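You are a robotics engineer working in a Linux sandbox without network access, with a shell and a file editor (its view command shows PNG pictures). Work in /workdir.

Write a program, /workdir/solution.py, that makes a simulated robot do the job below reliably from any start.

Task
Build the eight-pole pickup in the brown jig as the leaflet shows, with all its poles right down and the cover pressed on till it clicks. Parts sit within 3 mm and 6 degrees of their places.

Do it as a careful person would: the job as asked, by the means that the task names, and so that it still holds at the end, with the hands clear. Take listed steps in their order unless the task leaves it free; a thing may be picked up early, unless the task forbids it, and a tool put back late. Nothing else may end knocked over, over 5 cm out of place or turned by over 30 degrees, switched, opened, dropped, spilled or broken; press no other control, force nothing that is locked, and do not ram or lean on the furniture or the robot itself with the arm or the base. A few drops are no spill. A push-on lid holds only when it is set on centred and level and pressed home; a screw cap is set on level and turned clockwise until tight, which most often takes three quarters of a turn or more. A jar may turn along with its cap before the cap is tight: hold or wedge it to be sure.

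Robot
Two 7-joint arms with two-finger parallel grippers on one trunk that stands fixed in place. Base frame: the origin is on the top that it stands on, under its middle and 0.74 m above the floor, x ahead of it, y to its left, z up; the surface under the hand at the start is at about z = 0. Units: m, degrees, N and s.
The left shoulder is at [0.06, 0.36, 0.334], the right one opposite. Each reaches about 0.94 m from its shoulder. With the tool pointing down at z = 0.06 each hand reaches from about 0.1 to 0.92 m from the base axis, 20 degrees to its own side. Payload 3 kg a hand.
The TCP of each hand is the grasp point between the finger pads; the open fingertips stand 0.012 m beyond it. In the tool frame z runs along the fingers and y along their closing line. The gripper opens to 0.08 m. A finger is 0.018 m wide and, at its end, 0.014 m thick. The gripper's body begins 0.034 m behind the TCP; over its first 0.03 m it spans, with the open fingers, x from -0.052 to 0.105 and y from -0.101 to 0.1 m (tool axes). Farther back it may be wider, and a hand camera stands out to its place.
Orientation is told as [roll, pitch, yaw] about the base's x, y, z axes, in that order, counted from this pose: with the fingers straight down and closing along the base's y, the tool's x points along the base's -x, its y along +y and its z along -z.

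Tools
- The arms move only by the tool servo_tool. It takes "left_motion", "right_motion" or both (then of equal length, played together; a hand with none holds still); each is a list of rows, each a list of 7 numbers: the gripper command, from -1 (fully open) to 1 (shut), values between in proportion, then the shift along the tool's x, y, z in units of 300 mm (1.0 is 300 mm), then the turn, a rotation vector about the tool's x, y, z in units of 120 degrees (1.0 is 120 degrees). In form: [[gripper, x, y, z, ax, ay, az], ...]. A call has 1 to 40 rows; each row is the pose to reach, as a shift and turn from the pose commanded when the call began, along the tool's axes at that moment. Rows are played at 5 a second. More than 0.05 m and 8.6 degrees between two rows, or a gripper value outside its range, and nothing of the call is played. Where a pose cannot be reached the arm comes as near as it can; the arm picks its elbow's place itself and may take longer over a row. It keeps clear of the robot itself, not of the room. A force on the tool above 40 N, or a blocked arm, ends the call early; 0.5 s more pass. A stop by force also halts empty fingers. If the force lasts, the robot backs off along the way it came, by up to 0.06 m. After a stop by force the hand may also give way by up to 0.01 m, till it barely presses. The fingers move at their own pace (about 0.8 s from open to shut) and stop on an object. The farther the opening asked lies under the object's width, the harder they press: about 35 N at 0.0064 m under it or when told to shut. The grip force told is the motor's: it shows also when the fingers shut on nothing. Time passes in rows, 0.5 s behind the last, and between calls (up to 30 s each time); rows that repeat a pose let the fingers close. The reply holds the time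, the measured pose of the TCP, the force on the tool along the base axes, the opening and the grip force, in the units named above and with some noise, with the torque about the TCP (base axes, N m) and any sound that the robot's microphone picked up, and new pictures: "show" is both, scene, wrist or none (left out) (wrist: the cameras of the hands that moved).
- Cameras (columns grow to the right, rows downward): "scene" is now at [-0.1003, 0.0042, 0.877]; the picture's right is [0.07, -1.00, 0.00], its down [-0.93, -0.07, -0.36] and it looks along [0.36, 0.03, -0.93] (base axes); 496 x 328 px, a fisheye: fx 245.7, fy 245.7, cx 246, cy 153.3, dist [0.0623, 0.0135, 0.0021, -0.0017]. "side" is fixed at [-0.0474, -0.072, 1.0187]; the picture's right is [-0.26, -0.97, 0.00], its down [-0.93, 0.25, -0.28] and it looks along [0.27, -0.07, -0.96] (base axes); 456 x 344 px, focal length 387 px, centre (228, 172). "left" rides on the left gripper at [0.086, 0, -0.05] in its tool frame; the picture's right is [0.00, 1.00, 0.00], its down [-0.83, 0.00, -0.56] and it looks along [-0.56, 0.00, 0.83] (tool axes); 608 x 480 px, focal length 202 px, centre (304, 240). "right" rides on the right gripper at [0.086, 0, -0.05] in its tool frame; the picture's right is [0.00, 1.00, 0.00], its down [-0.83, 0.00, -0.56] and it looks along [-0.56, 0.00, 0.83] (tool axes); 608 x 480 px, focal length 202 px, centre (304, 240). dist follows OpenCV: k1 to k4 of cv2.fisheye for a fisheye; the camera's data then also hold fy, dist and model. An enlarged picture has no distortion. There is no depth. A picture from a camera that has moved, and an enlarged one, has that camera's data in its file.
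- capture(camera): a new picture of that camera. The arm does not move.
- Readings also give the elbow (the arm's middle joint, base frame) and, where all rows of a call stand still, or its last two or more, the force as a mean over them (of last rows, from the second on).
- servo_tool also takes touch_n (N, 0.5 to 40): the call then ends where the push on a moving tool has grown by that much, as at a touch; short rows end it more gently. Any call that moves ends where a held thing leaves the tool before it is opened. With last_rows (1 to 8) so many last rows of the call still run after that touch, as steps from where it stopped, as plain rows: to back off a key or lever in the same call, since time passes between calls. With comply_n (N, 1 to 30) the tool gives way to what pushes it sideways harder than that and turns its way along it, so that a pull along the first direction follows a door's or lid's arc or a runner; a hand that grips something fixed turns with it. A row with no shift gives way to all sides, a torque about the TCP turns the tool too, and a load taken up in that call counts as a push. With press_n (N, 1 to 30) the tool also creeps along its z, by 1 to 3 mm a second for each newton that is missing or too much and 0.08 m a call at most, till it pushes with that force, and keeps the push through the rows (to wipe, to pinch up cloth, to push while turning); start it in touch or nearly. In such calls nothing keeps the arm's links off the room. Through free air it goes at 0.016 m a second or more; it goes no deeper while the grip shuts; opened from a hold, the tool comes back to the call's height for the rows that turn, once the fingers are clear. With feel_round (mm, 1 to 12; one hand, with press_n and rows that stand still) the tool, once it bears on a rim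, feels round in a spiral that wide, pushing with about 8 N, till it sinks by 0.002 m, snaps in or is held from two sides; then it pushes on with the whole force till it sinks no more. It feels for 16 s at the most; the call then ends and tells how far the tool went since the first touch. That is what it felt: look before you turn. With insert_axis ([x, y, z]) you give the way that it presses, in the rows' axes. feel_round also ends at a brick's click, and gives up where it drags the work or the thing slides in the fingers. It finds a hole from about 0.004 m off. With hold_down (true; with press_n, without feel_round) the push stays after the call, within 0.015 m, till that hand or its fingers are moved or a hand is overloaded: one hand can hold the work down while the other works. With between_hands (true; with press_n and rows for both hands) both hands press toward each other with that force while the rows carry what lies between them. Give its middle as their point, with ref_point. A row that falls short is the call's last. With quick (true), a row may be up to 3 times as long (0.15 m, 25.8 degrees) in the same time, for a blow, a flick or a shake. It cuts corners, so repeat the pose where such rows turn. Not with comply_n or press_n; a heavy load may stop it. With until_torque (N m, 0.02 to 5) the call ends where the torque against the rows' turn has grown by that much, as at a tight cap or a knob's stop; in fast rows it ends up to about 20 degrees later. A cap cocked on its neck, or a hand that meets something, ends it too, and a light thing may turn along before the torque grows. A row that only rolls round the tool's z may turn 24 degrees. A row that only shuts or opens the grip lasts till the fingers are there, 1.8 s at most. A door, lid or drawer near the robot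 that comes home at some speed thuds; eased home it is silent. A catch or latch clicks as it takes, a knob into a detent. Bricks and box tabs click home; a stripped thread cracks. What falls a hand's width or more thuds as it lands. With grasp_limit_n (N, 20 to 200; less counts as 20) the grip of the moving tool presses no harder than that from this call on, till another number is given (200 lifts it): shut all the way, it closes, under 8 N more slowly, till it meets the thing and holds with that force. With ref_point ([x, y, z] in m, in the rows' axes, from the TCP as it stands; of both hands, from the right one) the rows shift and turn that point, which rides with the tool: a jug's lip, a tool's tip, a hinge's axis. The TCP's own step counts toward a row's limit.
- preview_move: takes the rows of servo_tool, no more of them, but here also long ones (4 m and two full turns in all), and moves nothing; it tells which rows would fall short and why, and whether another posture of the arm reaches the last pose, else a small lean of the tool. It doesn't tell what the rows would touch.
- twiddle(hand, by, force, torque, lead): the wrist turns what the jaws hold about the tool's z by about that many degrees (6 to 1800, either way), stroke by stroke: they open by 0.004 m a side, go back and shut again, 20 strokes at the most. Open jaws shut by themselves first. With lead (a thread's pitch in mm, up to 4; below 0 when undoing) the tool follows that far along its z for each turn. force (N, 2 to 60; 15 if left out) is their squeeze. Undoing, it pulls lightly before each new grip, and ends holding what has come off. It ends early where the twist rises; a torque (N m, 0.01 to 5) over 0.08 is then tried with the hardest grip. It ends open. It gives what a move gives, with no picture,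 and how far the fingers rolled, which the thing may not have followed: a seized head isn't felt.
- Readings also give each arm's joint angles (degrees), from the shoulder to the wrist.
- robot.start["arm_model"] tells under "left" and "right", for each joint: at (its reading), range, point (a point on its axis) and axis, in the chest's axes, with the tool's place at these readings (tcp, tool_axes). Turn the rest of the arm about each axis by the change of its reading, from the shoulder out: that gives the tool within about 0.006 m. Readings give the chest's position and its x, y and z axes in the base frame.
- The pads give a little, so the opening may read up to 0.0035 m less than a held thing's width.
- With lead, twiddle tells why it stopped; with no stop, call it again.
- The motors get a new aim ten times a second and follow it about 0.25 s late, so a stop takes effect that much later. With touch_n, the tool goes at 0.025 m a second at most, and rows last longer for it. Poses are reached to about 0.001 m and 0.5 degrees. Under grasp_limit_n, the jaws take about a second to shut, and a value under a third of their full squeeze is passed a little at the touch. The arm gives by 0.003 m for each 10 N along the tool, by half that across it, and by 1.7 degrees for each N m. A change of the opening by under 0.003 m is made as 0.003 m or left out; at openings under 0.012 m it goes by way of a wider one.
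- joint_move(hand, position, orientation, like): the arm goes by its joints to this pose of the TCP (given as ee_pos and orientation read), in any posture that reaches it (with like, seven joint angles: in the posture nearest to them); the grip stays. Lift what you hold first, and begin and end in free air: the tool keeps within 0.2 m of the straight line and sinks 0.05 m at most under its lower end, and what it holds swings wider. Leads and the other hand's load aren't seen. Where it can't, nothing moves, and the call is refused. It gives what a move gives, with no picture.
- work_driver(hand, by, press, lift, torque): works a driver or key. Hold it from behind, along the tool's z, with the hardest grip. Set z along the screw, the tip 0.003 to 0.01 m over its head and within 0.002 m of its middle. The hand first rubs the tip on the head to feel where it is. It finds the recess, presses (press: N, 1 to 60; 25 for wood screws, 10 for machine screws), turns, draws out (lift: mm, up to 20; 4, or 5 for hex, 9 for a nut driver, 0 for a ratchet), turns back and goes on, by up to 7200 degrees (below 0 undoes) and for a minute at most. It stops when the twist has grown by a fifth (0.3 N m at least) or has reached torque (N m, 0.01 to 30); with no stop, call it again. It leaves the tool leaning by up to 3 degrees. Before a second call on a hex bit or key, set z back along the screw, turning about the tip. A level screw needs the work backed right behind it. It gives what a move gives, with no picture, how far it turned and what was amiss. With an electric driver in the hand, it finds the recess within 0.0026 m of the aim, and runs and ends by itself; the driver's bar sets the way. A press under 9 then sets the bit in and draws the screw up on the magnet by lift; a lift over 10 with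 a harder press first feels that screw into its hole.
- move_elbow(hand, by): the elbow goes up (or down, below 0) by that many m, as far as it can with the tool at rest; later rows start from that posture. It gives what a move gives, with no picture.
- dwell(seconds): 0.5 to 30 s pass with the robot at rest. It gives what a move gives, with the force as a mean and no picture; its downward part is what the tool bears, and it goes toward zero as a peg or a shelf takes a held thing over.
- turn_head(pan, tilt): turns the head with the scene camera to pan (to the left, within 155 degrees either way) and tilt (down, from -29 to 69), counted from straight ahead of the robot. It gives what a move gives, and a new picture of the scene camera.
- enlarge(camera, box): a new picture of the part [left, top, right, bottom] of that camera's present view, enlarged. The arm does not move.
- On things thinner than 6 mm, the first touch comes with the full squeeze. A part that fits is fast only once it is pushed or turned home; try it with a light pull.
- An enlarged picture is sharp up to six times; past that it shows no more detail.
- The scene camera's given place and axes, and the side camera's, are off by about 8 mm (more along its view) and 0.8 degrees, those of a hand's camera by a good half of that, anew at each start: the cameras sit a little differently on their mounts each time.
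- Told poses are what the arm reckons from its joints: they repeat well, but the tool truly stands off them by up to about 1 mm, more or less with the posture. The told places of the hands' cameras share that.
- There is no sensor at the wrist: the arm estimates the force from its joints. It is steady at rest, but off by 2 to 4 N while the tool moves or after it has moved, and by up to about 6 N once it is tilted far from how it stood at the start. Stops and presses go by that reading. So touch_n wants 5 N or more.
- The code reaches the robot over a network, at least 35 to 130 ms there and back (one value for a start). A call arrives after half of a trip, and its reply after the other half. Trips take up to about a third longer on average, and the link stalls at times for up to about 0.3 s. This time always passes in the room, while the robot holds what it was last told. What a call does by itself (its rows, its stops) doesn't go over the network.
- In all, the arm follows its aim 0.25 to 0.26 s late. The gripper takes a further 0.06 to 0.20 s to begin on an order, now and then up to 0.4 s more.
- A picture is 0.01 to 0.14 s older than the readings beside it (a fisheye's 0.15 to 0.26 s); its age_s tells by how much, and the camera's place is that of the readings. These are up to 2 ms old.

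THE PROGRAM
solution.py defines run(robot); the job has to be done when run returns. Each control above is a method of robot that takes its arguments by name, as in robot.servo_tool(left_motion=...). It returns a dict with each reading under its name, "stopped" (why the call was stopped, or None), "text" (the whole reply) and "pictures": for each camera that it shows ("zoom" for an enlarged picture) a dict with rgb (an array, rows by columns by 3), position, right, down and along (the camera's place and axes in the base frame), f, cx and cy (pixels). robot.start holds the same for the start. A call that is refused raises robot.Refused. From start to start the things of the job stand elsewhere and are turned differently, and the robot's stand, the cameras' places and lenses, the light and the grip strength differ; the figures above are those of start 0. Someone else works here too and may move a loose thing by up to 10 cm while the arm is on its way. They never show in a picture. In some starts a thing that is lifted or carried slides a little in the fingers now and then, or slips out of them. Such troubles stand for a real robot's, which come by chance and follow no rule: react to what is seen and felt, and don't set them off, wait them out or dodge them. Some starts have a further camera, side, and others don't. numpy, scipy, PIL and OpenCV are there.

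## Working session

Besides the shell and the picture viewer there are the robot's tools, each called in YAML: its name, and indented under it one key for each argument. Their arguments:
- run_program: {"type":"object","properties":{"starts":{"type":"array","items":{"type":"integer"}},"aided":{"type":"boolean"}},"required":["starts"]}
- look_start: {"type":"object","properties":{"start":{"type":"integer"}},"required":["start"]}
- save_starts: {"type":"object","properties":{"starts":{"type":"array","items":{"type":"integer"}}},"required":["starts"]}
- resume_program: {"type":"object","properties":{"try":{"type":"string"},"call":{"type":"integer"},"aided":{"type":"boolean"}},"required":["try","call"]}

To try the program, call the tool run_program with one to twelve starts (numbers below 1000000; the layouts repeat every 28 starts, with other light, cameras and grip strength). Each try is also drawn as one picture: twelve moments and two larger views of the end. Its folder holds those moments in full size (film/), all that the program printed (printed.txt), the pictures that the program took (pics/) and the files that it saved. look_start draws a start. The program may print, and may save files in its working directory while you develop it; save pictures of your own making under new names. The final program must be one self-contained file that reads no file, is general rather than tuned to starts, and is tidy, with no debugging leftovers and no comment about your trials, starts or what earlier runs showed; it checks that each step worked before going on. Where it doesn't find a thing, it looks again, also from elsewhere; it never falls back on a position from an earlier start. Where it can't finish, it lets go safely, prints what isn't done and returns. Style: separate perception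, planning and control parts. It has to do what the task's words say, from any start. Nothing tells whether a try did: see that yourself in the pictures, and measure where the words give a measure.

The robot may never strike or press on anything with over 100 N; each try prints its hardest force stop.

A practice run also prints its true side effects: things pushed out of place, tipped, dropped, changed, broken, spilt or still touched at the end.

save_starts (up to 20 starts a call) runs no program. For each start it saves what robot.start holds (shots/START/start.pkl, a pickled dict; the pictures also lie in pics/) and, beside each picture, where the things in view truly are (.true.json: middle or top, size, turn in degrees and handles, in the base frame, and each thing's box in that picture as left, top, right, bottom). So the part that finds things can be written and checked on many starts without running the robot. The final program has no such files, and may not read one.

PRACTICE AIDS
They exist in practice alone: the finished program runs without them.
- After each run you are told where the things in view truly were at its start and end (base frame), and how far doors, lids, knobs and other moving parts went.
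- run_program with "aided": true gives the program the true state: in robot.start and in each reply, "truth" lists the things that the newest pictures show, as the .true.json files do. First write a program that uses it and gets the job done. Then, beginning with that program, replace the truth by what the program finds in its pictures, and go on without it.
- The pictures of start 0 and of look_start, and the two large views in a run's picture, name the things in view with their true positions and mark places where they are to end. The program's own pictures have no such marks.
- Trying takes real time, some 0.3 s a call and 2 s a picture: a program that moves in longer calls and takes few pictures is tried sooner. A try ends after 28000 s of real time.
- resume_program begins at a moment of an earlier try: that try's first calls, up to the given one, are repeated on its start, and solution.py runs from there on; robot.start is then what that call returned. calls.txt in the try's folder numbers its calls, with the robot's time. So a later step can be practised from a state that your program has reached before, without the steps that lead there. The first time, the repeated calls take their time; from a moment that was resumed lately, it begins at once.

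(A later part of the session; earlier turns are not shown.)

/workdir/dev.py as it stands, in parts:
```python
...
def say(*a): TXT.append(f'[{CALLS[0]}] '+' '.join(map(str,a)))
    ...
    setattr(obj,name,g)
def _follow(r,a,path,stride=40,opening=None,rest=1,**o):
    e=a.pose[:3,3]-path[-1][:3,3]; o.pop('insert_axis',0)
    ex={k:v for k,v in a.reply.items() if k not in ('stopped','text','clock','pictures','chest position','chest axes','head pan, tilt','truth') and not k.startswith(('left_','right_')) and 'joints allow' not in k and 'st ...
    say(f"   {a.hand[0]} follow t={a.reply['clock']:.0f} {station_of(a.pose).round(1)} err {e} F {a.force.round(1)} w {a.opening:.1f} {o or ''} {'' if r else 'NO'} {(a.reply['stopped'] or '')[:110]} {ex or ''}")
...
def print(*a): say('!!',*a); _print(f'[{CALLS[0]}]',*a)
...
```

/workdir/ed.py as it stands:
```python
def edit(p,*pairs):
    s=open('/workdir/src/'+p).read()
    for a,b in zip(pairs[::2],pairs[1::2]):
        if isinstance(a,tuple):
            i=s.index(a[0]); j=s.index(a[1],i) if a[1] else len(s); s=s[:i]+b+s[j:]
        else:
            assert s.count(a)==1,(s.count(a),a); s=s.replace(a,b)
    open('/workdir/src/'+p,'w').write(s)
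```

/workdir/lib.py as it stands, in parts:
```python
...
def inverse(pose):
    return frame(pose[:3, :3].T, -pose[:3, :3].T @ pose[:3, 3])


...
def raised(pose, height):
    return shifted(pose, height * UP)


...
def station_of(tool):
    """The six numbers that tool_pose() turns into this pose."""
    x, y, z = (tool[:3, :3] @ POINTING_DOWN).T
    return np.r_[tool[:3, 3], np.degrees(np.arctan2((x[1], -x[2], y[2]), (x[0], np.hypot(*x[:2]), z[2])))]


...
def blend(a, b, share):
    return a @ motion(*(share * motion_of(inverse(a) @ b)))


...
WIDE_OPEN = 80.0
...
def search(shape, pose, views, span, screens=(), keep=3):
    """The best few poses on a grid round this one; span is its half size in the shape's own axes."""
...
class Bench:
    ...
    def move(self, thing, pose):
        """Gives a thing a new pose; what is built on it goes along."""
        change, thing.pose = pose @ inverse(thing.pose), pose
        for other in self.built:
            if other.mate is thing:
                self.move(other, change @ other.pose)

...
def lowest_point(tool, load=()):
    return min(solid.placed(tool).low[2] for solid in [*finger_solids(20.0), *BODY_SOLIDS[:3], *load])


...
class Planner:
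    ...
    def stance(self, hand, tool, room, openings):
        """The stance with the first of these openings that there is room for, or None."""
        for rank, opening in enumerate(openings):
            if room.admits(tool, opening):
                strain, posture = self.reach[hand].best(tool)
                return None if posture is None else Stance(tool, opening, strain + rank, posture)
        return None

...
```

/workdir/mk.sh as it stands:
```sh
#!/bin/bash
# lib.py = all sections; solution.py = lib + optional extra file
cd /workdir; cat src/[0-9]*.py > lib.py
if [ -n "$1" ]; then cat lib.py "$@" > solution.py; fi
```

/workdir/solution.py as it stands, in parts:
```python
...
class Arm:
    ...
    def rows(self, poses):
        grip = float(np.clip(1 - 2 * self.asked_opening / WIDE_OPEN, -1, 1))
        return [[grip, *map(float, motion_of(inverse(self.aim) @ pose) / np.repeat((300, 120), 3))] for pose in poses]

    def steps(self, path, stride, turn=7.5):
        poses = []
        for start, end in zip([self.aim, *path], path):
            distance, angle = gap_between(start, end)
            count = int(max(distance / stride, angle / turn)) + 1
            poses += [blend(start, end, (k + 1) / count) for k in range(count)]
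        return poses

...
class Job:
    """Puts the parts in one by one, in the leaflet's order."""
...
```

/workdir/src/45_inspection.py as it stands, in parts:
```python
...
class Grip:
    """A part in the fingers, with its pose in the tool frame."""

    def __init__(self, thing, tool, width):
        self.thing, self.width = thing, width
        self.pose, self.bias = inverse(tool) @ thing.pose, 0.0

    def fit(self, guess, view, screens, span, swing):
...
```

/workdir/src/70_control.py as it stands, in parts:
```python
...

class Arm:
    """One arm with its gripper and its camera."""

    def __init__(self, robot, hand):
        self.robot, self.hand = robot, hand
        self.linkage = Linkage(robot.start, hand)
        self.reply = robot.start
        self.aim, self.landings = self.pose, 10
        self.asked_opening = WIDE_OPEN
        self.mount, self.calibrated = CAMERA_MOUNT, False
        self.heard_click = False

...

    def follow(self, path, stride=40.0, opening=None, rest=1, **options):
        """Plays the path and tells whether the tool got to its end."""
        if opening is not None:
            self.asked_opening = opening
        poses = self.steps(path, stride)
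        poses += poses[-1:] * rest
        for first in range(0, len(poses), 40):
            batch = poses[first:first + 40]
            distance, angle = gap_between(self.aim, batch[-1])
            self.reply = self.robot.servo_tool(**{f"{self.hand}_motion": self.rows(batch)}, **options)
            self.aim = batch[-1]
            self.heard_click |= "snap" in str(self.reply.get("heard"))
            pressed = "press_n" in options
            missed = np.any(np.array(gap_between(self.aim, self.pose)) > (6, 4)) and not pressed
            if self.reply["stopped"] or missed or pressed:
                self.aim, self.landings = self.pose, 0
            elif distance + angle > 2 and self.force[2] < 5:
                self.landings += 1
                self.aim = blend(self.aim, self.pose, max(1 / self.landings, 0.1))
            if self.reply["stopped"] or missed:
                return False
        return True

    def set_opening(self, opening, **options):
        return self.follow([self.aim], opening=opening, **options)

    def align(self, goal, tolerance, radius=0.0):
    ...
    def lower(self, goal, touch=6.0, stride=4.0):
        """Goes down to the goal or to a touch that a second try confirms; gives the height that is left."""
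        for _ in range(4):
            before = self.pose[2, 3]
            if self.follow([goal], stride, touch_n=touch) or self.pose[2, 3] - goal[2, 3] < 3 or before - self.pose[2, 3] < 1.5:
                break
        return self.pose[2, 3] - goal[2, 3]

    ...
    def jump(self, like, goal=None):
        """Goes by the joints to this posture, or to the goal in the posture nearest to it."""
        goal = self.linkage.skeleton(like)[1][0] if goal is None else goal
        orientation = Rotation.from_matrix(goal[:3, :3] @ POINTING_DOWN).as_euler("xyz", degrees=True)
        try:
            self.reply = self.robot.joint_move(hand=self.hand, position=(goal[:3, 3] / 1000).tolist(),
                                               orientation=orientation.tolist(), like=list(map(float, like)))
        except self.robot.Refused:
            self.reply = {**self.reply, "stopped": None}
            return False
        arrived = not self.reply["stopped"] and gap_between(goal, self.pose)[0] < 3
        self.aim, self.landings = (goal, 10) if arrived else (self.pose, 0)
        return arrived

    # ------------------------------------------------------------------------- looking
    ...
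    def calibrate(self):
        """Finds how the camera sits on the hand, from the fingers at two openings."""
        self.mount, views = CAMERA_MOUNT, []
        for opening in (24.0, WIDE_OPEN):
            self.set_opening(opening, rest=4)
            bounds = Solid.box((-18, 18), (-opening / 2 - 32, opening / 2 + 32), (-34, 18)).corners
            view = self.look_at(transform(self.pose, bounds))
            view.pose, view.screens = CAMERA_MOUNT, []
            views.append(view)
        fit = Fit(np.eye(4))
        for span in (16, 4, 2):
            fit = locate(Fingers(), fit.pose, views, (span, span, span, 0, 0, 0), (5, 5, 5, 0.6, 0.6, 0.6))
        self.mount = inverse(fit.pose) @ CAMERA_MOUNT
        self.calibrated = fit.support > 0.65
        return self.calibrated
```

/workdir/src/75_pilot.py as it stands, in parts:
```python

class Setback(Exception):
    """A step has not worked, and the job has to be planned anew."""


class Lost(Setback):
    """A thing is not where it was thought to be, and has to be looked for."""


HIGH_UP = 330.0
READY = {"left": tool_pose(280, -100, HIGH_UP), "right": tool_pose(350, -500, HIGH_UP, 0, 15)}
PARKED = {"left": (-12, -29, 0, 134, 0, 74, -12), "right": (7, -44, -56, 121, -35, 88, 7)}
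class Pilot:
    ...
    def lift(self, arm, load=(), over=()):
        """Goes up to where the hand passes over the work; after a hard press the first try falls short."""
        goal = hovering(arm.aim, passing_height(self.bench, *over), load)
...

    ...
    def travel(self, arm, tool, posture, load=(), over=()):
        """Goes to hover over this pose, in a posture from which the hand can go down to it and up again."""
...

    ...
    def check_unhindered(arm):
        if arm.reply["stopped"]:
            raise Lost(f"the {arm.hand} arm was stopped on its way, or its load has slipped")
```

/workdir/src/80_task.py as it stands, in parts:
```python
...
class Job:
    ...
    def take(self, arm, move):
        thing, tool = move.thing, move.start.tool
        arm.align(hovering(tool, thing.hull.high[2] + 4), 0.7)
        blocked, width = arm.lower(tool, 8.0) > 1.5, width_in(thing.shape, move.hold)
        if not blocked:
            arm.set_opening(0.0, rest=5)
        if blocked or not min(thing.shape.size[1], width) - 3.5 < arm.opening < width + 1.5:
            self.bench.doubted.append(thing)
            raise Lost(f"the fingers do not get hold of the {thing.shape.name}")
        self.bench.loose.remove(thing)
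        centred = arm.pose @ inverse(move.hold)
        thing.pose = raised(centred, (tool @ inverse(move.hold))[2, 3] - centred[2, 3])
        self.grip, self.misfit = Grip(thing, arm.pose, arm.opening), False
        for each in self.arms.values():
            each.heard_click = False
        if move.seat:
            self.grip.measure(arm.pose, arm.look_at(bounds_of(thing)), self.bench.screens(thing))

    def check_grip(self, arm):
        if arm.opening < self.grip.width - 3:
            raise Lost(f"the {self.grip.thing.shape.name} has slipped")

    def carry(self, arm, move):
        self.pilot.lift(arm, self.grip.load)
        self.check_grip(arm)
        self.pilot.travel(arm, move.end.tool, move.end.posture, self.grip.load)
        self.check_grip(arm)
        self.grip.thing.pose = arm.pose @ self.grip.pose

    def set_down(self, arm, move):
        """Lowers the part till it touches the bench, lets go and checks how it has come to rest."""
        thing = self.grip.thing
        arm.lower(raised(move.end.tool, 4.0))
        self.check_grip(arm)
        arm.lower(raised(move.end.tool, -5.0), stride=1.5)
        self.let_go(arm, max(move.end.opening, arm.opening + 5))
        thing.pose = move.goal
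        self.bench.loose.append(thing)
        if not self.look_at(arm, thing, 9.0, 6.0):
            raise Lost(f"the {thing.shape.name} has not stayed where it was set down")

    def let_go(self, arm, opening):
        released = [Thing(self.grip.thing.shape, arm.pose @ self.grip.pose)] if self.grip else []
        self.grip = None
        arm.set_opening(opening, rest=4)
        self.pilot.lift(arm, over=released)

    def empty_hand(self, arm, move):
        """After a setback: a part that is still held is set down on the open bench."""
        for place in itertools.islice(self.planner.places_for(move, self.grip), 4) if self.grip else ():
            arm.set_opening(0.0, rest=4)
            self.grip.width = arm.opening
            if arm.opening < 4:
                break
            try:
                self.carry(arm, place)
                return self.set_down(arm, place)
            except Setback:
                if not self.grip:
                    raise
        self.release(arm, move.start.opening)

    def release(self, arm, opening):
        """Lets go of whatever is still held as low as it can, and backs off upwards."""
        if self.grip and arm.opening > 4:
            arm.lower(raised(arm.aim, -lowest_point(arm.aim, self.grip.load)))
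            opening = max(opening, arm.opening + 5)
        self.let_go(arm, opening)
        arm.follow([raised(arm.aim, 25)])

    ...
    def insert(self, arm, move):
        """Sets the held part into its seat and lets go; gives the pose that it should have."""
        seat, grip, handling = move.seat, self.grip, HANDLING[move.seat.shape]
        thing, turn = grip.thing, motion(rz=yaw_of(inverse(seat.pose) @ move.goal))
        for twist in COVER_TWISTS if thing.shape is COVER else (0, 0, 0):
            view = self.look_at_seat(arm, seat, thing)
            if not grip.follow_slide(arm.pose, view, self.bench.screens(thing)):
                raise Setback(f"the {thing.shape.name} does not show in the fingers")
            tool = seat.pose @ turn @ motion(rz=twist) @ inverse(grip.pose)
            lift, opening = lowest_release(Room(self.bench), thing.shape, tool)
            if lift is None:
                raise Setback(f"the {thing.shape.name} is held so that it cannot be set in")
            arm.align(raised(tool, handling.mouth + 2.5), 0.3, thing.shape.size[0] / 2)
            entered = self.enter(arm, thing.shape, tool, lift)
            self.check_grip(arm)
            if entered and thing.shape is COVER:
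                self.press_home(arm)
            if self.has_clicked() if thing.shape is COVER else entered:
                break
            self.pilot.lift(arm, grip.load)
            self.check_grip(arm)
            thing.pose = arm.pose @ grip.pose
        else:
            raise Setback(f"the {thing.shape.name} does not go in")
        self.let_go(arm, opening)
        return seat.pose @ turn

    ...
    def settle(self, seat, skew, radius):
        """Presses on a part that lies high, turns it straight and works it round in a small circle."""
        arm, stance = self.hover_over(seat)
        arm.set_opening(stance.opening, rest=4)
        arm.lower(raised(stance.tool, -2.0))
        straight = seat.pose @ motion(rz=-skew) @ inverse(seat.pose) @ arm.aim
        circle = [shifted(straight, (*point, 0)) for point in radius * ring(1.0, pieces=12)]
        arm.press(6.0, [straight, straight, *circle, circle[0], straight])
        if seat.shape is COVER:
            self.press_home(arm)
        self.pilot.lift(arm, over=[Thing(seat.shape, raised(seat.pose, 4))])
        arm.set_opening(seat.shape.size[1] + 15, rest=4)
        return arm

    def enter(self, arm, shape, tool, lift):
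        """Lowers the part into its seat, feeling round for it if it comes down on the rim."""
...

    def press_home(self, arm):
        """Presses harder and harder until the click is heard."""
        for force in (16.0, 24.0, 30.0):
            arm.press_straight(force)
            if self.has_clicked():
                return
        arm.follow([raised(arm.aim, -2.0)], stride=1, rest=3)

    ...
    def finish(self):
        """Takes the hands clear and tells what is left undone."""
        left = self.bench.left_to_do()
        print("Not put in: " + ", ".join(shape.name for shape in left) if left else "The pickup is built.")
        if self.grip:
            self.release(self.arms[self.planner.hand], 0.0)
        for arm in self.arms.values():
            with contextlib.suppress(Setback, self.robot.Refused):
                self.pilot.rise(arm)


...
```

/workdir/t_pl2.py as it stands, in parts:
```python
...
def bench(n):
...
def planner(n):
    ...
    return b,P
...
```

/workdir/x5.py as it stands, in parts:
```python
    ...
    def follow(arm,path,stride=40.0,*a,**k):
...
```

```bash
cd /workdir && cat > e1.py <<'EOF'
from ed import edit
edit('75_pilot.py',('\n\nclass Setback','HIGH_UP = 330.0'),'\n\n',
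'''            raise Lost(f"the {arm.hand} arm was stopped on its way, or its load has slipped")''',
'''            raise Lost(f"the {arm.hand} arm was stopped on its way")''')
edit('70_control.py',
'''class Arm:
    """One arm''','''class Setback(Exception):
    """A step has not worked, and the job has to be planned anew."""


class Lost(Setback):
    """A thing is not where it was thought to be, and has to be looked for."""


class Arm:
    """One arm''',
'''        self.asked_opening = WIDE_OPEN
''','''        self.asked_opening, self.held_width = WIDE_OPEN, 0.0
''',
'''                self.aim = blend(self.aim, self.pose, max(1 / self.landings, 0.1))
''','''                self.aim = blend(self.aim, self.pose, max(1 / self.landings, 0.1))
            self.check_hold()
''',
'''    def set_opening(self, opening, **options):
        return self.follow([self.aim], opening=opening, **options)
''','''    def check_hold(self):
        if self.opening < self.held_width - 3:
            self.held_width = 0.0
            raise Lost("a part has slipped from the fingers")

    def set_opening(self, opening, rest=4):
        self.held_width = 0.0
        self.follow([self.aim], opening=opening, rest=rest)

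    def grasp(self):
        """Shuts the fingers and gives the width that they hold; every move checks it from then on."""
        self.set_opening(0.0, rest=5)
        self.held_width = self.opening
        return self.opening
''',
'''        self.aim, self.landings = (goal, 10) if arrived else (self.pose, 0)
''','''        self.aim, self.landings = (goal, 10) if arrived else (self.pose, 0)
        self.check_hold()
''',
'self.set_opening(opening, rest=4)','self.set_opening(opening)')
edit('45_inspection.py',
'''    def __init__(self, thing, tool, width):
        self.thing, self.width = thing, width
        self.pose, self.bias = inverse(tool) @ thing.pose, 0.0
''','''    def __init__(self, thing, tool):
        self.thing, self.pose, self.bias = thing, inverse(tool) @ thing.pose, 0.0
''')
edit('80_task.py',
'''        if not blocked:
            arm.set_opening(0.0, rest=5)
        if blocked or not min(thing.shape.size[1], width) - 3.5 < arm.opening < width + 1.5:
''','''        if blocked or not min(thing.shape.size[1], width) - 3.5 < arm.grasp() < width + 1.5:
''',
'Grip(thing, arm.pose, arm.opening)','Grip(thing, arm.pose)',
('    def check_grip(self, arm):','    def carry('),'',
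'''        self.pilot.lift(arm, self.grip.load)
        self.check_grip(arm)
        self.pilot.travel(arm, move.end.tool, move.end.posture, self.grip.load)
        self.check_grip(arm)
''','''        self.pilot.lift(arm, self.grip.load)
        self.pilot.travel(arm, move.end.tool, move.end.posture, self.grip.load)
''',
'''        arm.lower(raised(move.end.tool, 4.0))
        self.check_grip(arm)
''','''        arm.lower(raised(move.end.tool, 4.0))
''',
'''        arm.set_opening(opening, rest=4)
        self.pilot.lift(arm, over=released)''','''        arm.set_opening(opening)
        self.pilot.lift(arm, over=released)''',
('''            arm.set_opening(0.0, rest=4)
            self.grip.width''','''                break
            try:'''),'''            if arm.grasp() < 4:
''',
'self.release(arm, move.start.opening)','self.release(arm)',
('    def release(self, arm, opening):','        arm.follow([raised(arm.aim, 25)])'),
'''    def release(self, arm):
        """Lets go of whatever is still held as low as it can, and backs off upwards.

        Shut fingers open only a little, as they might else wedge in a part that lies under them.
        """
        if self.grip and arm.opening > 4:
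            with contextlib.suppress(Lost):
                arm.lower(raised(arm.aim, -lowest_point(arm.aim, self.grip.load)))
        self.let_go(arm, arm.asked_opening or arm.opening + 5)
''',
'''            entered = self.enter(arm, thing.shape, tool, lift)
            self.check_grip(arm)
''','''            entered = self.enter(arm, thing.shape, tool, lift)
''',
'''            self.pilot.lift(arm, grip.load)
            self.check_grip(arm)
''','''            self.pilot.lift(arm, grip.load)
''',
'arm.set_opening(stance.opening, rest=4)','arm.set_opening(stance.opening)',
'arm.set_opening(seat.shape.size[1] + 15, rest=4)','arm.set_opening(seat.shape.size[1] + 15)',
'for force in (16.0, 24.0, 30.0):','for force in (16.0, 16.0, 23.0, 23.0, 30.0, 30.0):',
'self.release(self.arms[self.planner.hand], 0.0)','self.release(self.arms[self.planner.hand])')
EOF
PYTHONPATH=/workdir python3 e1.py; ./mk.sh dev.py; grep -n "check_grip\|\.width\|set_opening\|asked_opening\|held_width" src/*.py; head -12 src/75_pilot.py; cat x5.py
```

```text
src/70_control.py:26:        self.asked_opening, self.held_width = WIDE_OPEN, 0.0
src/70_control.py:55:        grip = float(np.clip(1 - 2 * self.asked_opening / WIDE_OPEN, -1, 1))
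src/70_control.py:74:            self.asked_opening = opening
src/70_control.py:96:        if self.opening < self.held_width - 3:
src/70_control.py:97:            self.held_width = 0.0
src/70_control.py:100:    def set_opening(self, opening, rest=4):
src/70_control.py:101:        self.held_width = 0.0
src/70_control.py:106:        self.set_opening(0.0, rest=5)
src/70_control.py:107:        self.held_width = self.opening
src/70_control.py:198:            self.set_opening(opening)
src/75_pilot.py:65:        opening = arm.opening if load else max(arm.opening, arm.asked_opening)
src/80_task.py:116:        arm.asked_opening = start.opening
src/80_task.py:163:        arm.set_opening(opening)
src/80_task.py:187:        self.let_go(arm, arm.asked_opening or arm.opening + 5)
src/80_task.py:252:        arm.asked_opening = seat.shape.size[1] + 15
src/80_task.py:259:        arm.set_opening(stance.opening)
src/80_task.py:267:        arm.set_opening(seat.shape.size[1] + 15)


HIGH_UP = 330.0
READY = {"left": tool_pose(280, -100, HIGH_UP), "right": tool_pose(350, -500, HIGH_UP, 0, 15)}
PARKED = {"left": (-12, -29, 0, 134, 0, 74, -12), "right": (7, -44, -56, 121, -35, 88, 7)}


class Pilot:
    """Takes the hands from place to place; one works while the other is parked."""

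    def __init__(self, arms, reach, bench):
        self.arms, self.reach, self.bench = arms, reach, bench

# ---- practice: parts let fall on the way
MOST_SETBACKS=14
_run5=run
def run(robot):
    rng=np.random.default_rng(int(abs(robot.start['left_joint angles'][0]*1000+robot.start['pictures']['scene']['f']*100))+SEED)
    plan=set(rng.choice(4,1).tolist())|set((4+rng.choice(9,2,replace=False)).tolist()); state=dict(armed=False,done=set(),job=None)
    _carry=Job.carry
    def carry(job,arm,move):
        n=len(job.bench.built); state['armed']=bool(move.seat) and n in plan and n not in state['done']; state['n']=n; state['w']=arm.opening
        try: return _carry(job,arm,move)
        finally: state['armed']=False
    Job.carry=carry
    _follow=Arm.follow
    def follow(arm,path,stride=40.0,*a,**k):
        if not(state['armed'] and stride==40.0): return _follow(arm,path,stride,*a,**k)
        state['armed']=False; state['done'].add(state['n'])
        poses=arm.steps(path,stride)[:36]; cut=int(len(poses)*rng.uniform(0.35,1.0)); poses=(poses+poses[-1:]*2)[:cut+2]
        rows=arm.rows(poses)
        for r in rows[max(cut-1,0):]: r[0]=1-2*(state['w']+12)/80
        arm.reply=robot.servo_tool(**{arm.hand+'_motion':rows}); arm.aim=arm.pose
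        print('DROP',state['n'],station_of(arm.pose).round())
        arm.set_opening(0.0,rest=4); arm.reply={**arm.reply,'stopped':'the held thing left the tool'}
        return False
    Arm.follow=follow
    _run5(robot)
SEED=1
```

```bash
cd /workdir && cat > e1.py <<'EOF'
from ed import edit
edit('70_control.py','''    def set_opening(self, opening, rest=4):
        self.held_width = 0.0
        self.follow([self.aim], opening=opening, rest=rest)
''','''    def set_opening(self, opening):
        self.asked_opening, self.held_width = opening, 0.0
        self.follow([self.aim], rest=5)
''','self.set_opening(0.0, rest=5)','self.set_opening(0.0)',
'''    def follow(self, path, stride=40.0, opening=None, rest=1, **options):
        """Plays the path and tells whether the tool got to its end."""
        if opening is not None:
            self.asked_opening = opening
''','''    def follow(self, path, stride=40.0, rest=1, **options):
        """Plays the path and tells whether the tool got to its end."""
''')
EOF
PYTHONPATH=/workdir python3 e1.py; sed -i 's/def _follow(r,a,path,stride=40,opening=None,rest=1,\*\*o):/def _follow(r,a,path,stride=40,rest=1,**o):/' dev.py; sed -i 's/arm.set_opening(0.0,rest=4); arm.reply/arm.set_opening(0.0); arm.reply/' x5.py; grep -n "opening=" src/*.py | grep follow
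cat >> dev.py <<'EOF'
_ch=Arm.check_hold
def _check(a):
    if a.opening<a.held_width-3: say('   SLIP',a.hand,station_of(a.pose).round(),'w',round(a.opening,1),'of',round(a.held_width,1),(a.reply['stopped'] or '')[:70])
    _ch(a)
Arm.check_hold=_check
EOF
./mk.sh dev.py
cat > q7.py <<'EOF'
import glob,re
n=0
for f in sorted(glob.glob('runs/0*/trace.txt')):
    if f[5:8] in ('021','027') or int(f[5:8])<11: continue
    L=open(f).read().split('\n'); n+=1; mv=''
    for i,l in enumerate(L):
        if 'MOVE' in l: mv=l; k=i
        if 'left the tool' in l:
            sh=[j for j in range(k,i) if re.search(r'follow t=(\d+)',L[j]) and 'touch_n' in L[j]]
            t0=re.search(r't=(\d+)',L[sh[0]]).group(1) if sh else None
            print(f[5:-10],' '.join(mv.split()[:6])[:60],'| t0',t0,'|',' '.join(l.split()[:11])[:80],re.search(r'row \d+',l) and re.search(r'row \d+',l).group(0))
print(n)
EOF
python3 q7.py
```

```text
020_start14 [114] MOVE magnet ('right', 'magnet', 'relay', | t0 180 | [135] r follow t=184 [ 272.9 -557.2 58.6 -30.8 20. ] row 5
020_start14 [206] MOVE coil ('right', 'coil', 'seat', | t0 272 | [218] r follow t=279 [ 335.2 -425. 63.2 -65.5 29.7] err row 9
020_start21 [44] MOVE baseplate ('left', 'baseplate', 'seat', | t0 53 | [54] l follow t=59 [ 309.7 -282.9 53.4 -89.9 0.4] err row 8
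020_start23 [269] MOVE pole ('left', 'pole', 'seat', | t0 291 | [281] l follow t=296 [ 271.9 -240.5 78.8 -150. -20.1] err row 4
022_start14 [60] MOVE baseplate ('left', 'baseplate', 'seat', | t0 84 | [72] l follow t=88 [ 211.8 -271.7 56.7 86.7 20. -0.1] row 4
022_start22 [46] MOVE baseplate ('left', 'baseplate', 'seat', | t0 68 | [59] l follow t=72 [165.6 -72.9 55.9 -27.4 9.9 -0.2] err row 5
022_start23 [45] MOVE baseplate ('left', 'baseplate', 'seat', | t0 63 | [53] l follow t=66 [ 221.1 -51.5 50.2 -145.1 0.2 -0.1] row 4
022_start25 [46] MOVE baseplate ('left', 'baseplate', 'seat', | t0 70 | [56] l follow t=75 [ 258. -173.8 54. -93. 0.1 -0.2] row 4
026_start47 [64] MOVE magnet ('left', 'magnet', 'seat', | t0 99 | [79] l jump t=104 [ 295. -203. 59. 89. 30. -0.] None
026_start47 [227] MOVE pole ('left', 'pole', 'seat', | t0 262 | [239] l follow t=268 [ 286.2 -146.3 76.3 -45.1 0.2 0. row 3
029_start102 [46] MOVE baseplate ('left', 'baseplate', 'seat', | t0 66 | [56] l follow t=72 [ 324.4 -195.7 53.1 -90.1 -0.1 -0.1] row 5
030_start114 [151] MOVE coil ('left', 'coil', 'seat', | t0 287 | [170] l follow t=294 [ 313.4 -394.2 62.1 89.4 10.1 -0.1] row 13
030_start116 [46] MOVE baseplate ('left', 'baseplate', 'seat', | t0 70 | [59] l follow t=78 [ 325.4 -193.8 37.4 -90.1 -0.5 0.1] row 4
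030_start119 [282] MOVE pole ('left', 'pole', 'seat', | t0 346 | [290] l follow t=350 [ 463.5 -351.2 72.8 -30. -20. -0.3] row 5
79
```

```bash
cd /workdir && cat > x6.py <<'EOF'

# ---- practice: parts let fall at some time after the grasp
MOST_SETBACKS=12
_run5=run
def run(robot):
    rng=np.random.default_rng(int(abs(robot.start['left_joint angles'][0]*1000+robot.start['pictures']['scene']['f']*100))+SEED)
    plan={int(rng.choice([0,0,1,1,2,3])),int(rng.choice([1,2,3,12,12,*range(4,12)]))}; state=dict(due=None,done=set())
    _take=Job.take
    def take(job,arm,move):
        _take(job,arm,move); n=len(job.bench.built); state['n']=n
        state['due']=arm.reply['clock']+rng.uniform(1.5,8.0) if move.seat and n in plan and n not in state['done'] else None
    Job.take=take
    _follow=Arm.follow
    def follow(arm,path,stride=40.0,*a,**k):
        if state['due'] is None or not arm.held_width or 'touch_n' in k and stride<5 and state['due']>arm.reply['clock']+0.3 or 'press_n' in k: return _follow(arm,path,stride,*a,**k)
        poses=arm.steps(path,stride)[:36]; cut=max(int((state['due']-arm.reply['clock'])*5),0)
        if cut>len(poses)+2: return _follow(arm,path,stride,*a,**k)
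        if 'touch_n' in k: poses,cut=[arm.aim],0
        state['due']=None; state['done'].add(state['n'])
        poses=(poses+poses[-1:]*5)[:cut+2]; rows=arm.rows(poses)
        for r in rows[max(cut-1,0):]: r[0]=1-2*(arm.held_width+10)/80
        arm.reply=robot.servo_tool(**{arm.hand+'_motion':rows}); arm.aim=arm.pose
        print('DROP',state['n'],station_of(arm.pose).round())
        arm.reply=robot.servo_tool(**{arm.hand+'_motion':arm.rows([arm.aim]*4)}); arm.reply={**arm.reply,'stopped':'the held thing left the tool'}
        arm.check_hold()
        return False
    Arm.follow=follow
    _run5(robot)
SEED=2
EOF
./mk.sh dev.py x6.py; python3 -c "import ast;ast.parse(open('solution.py').read())"
```

```text
(no output)
```

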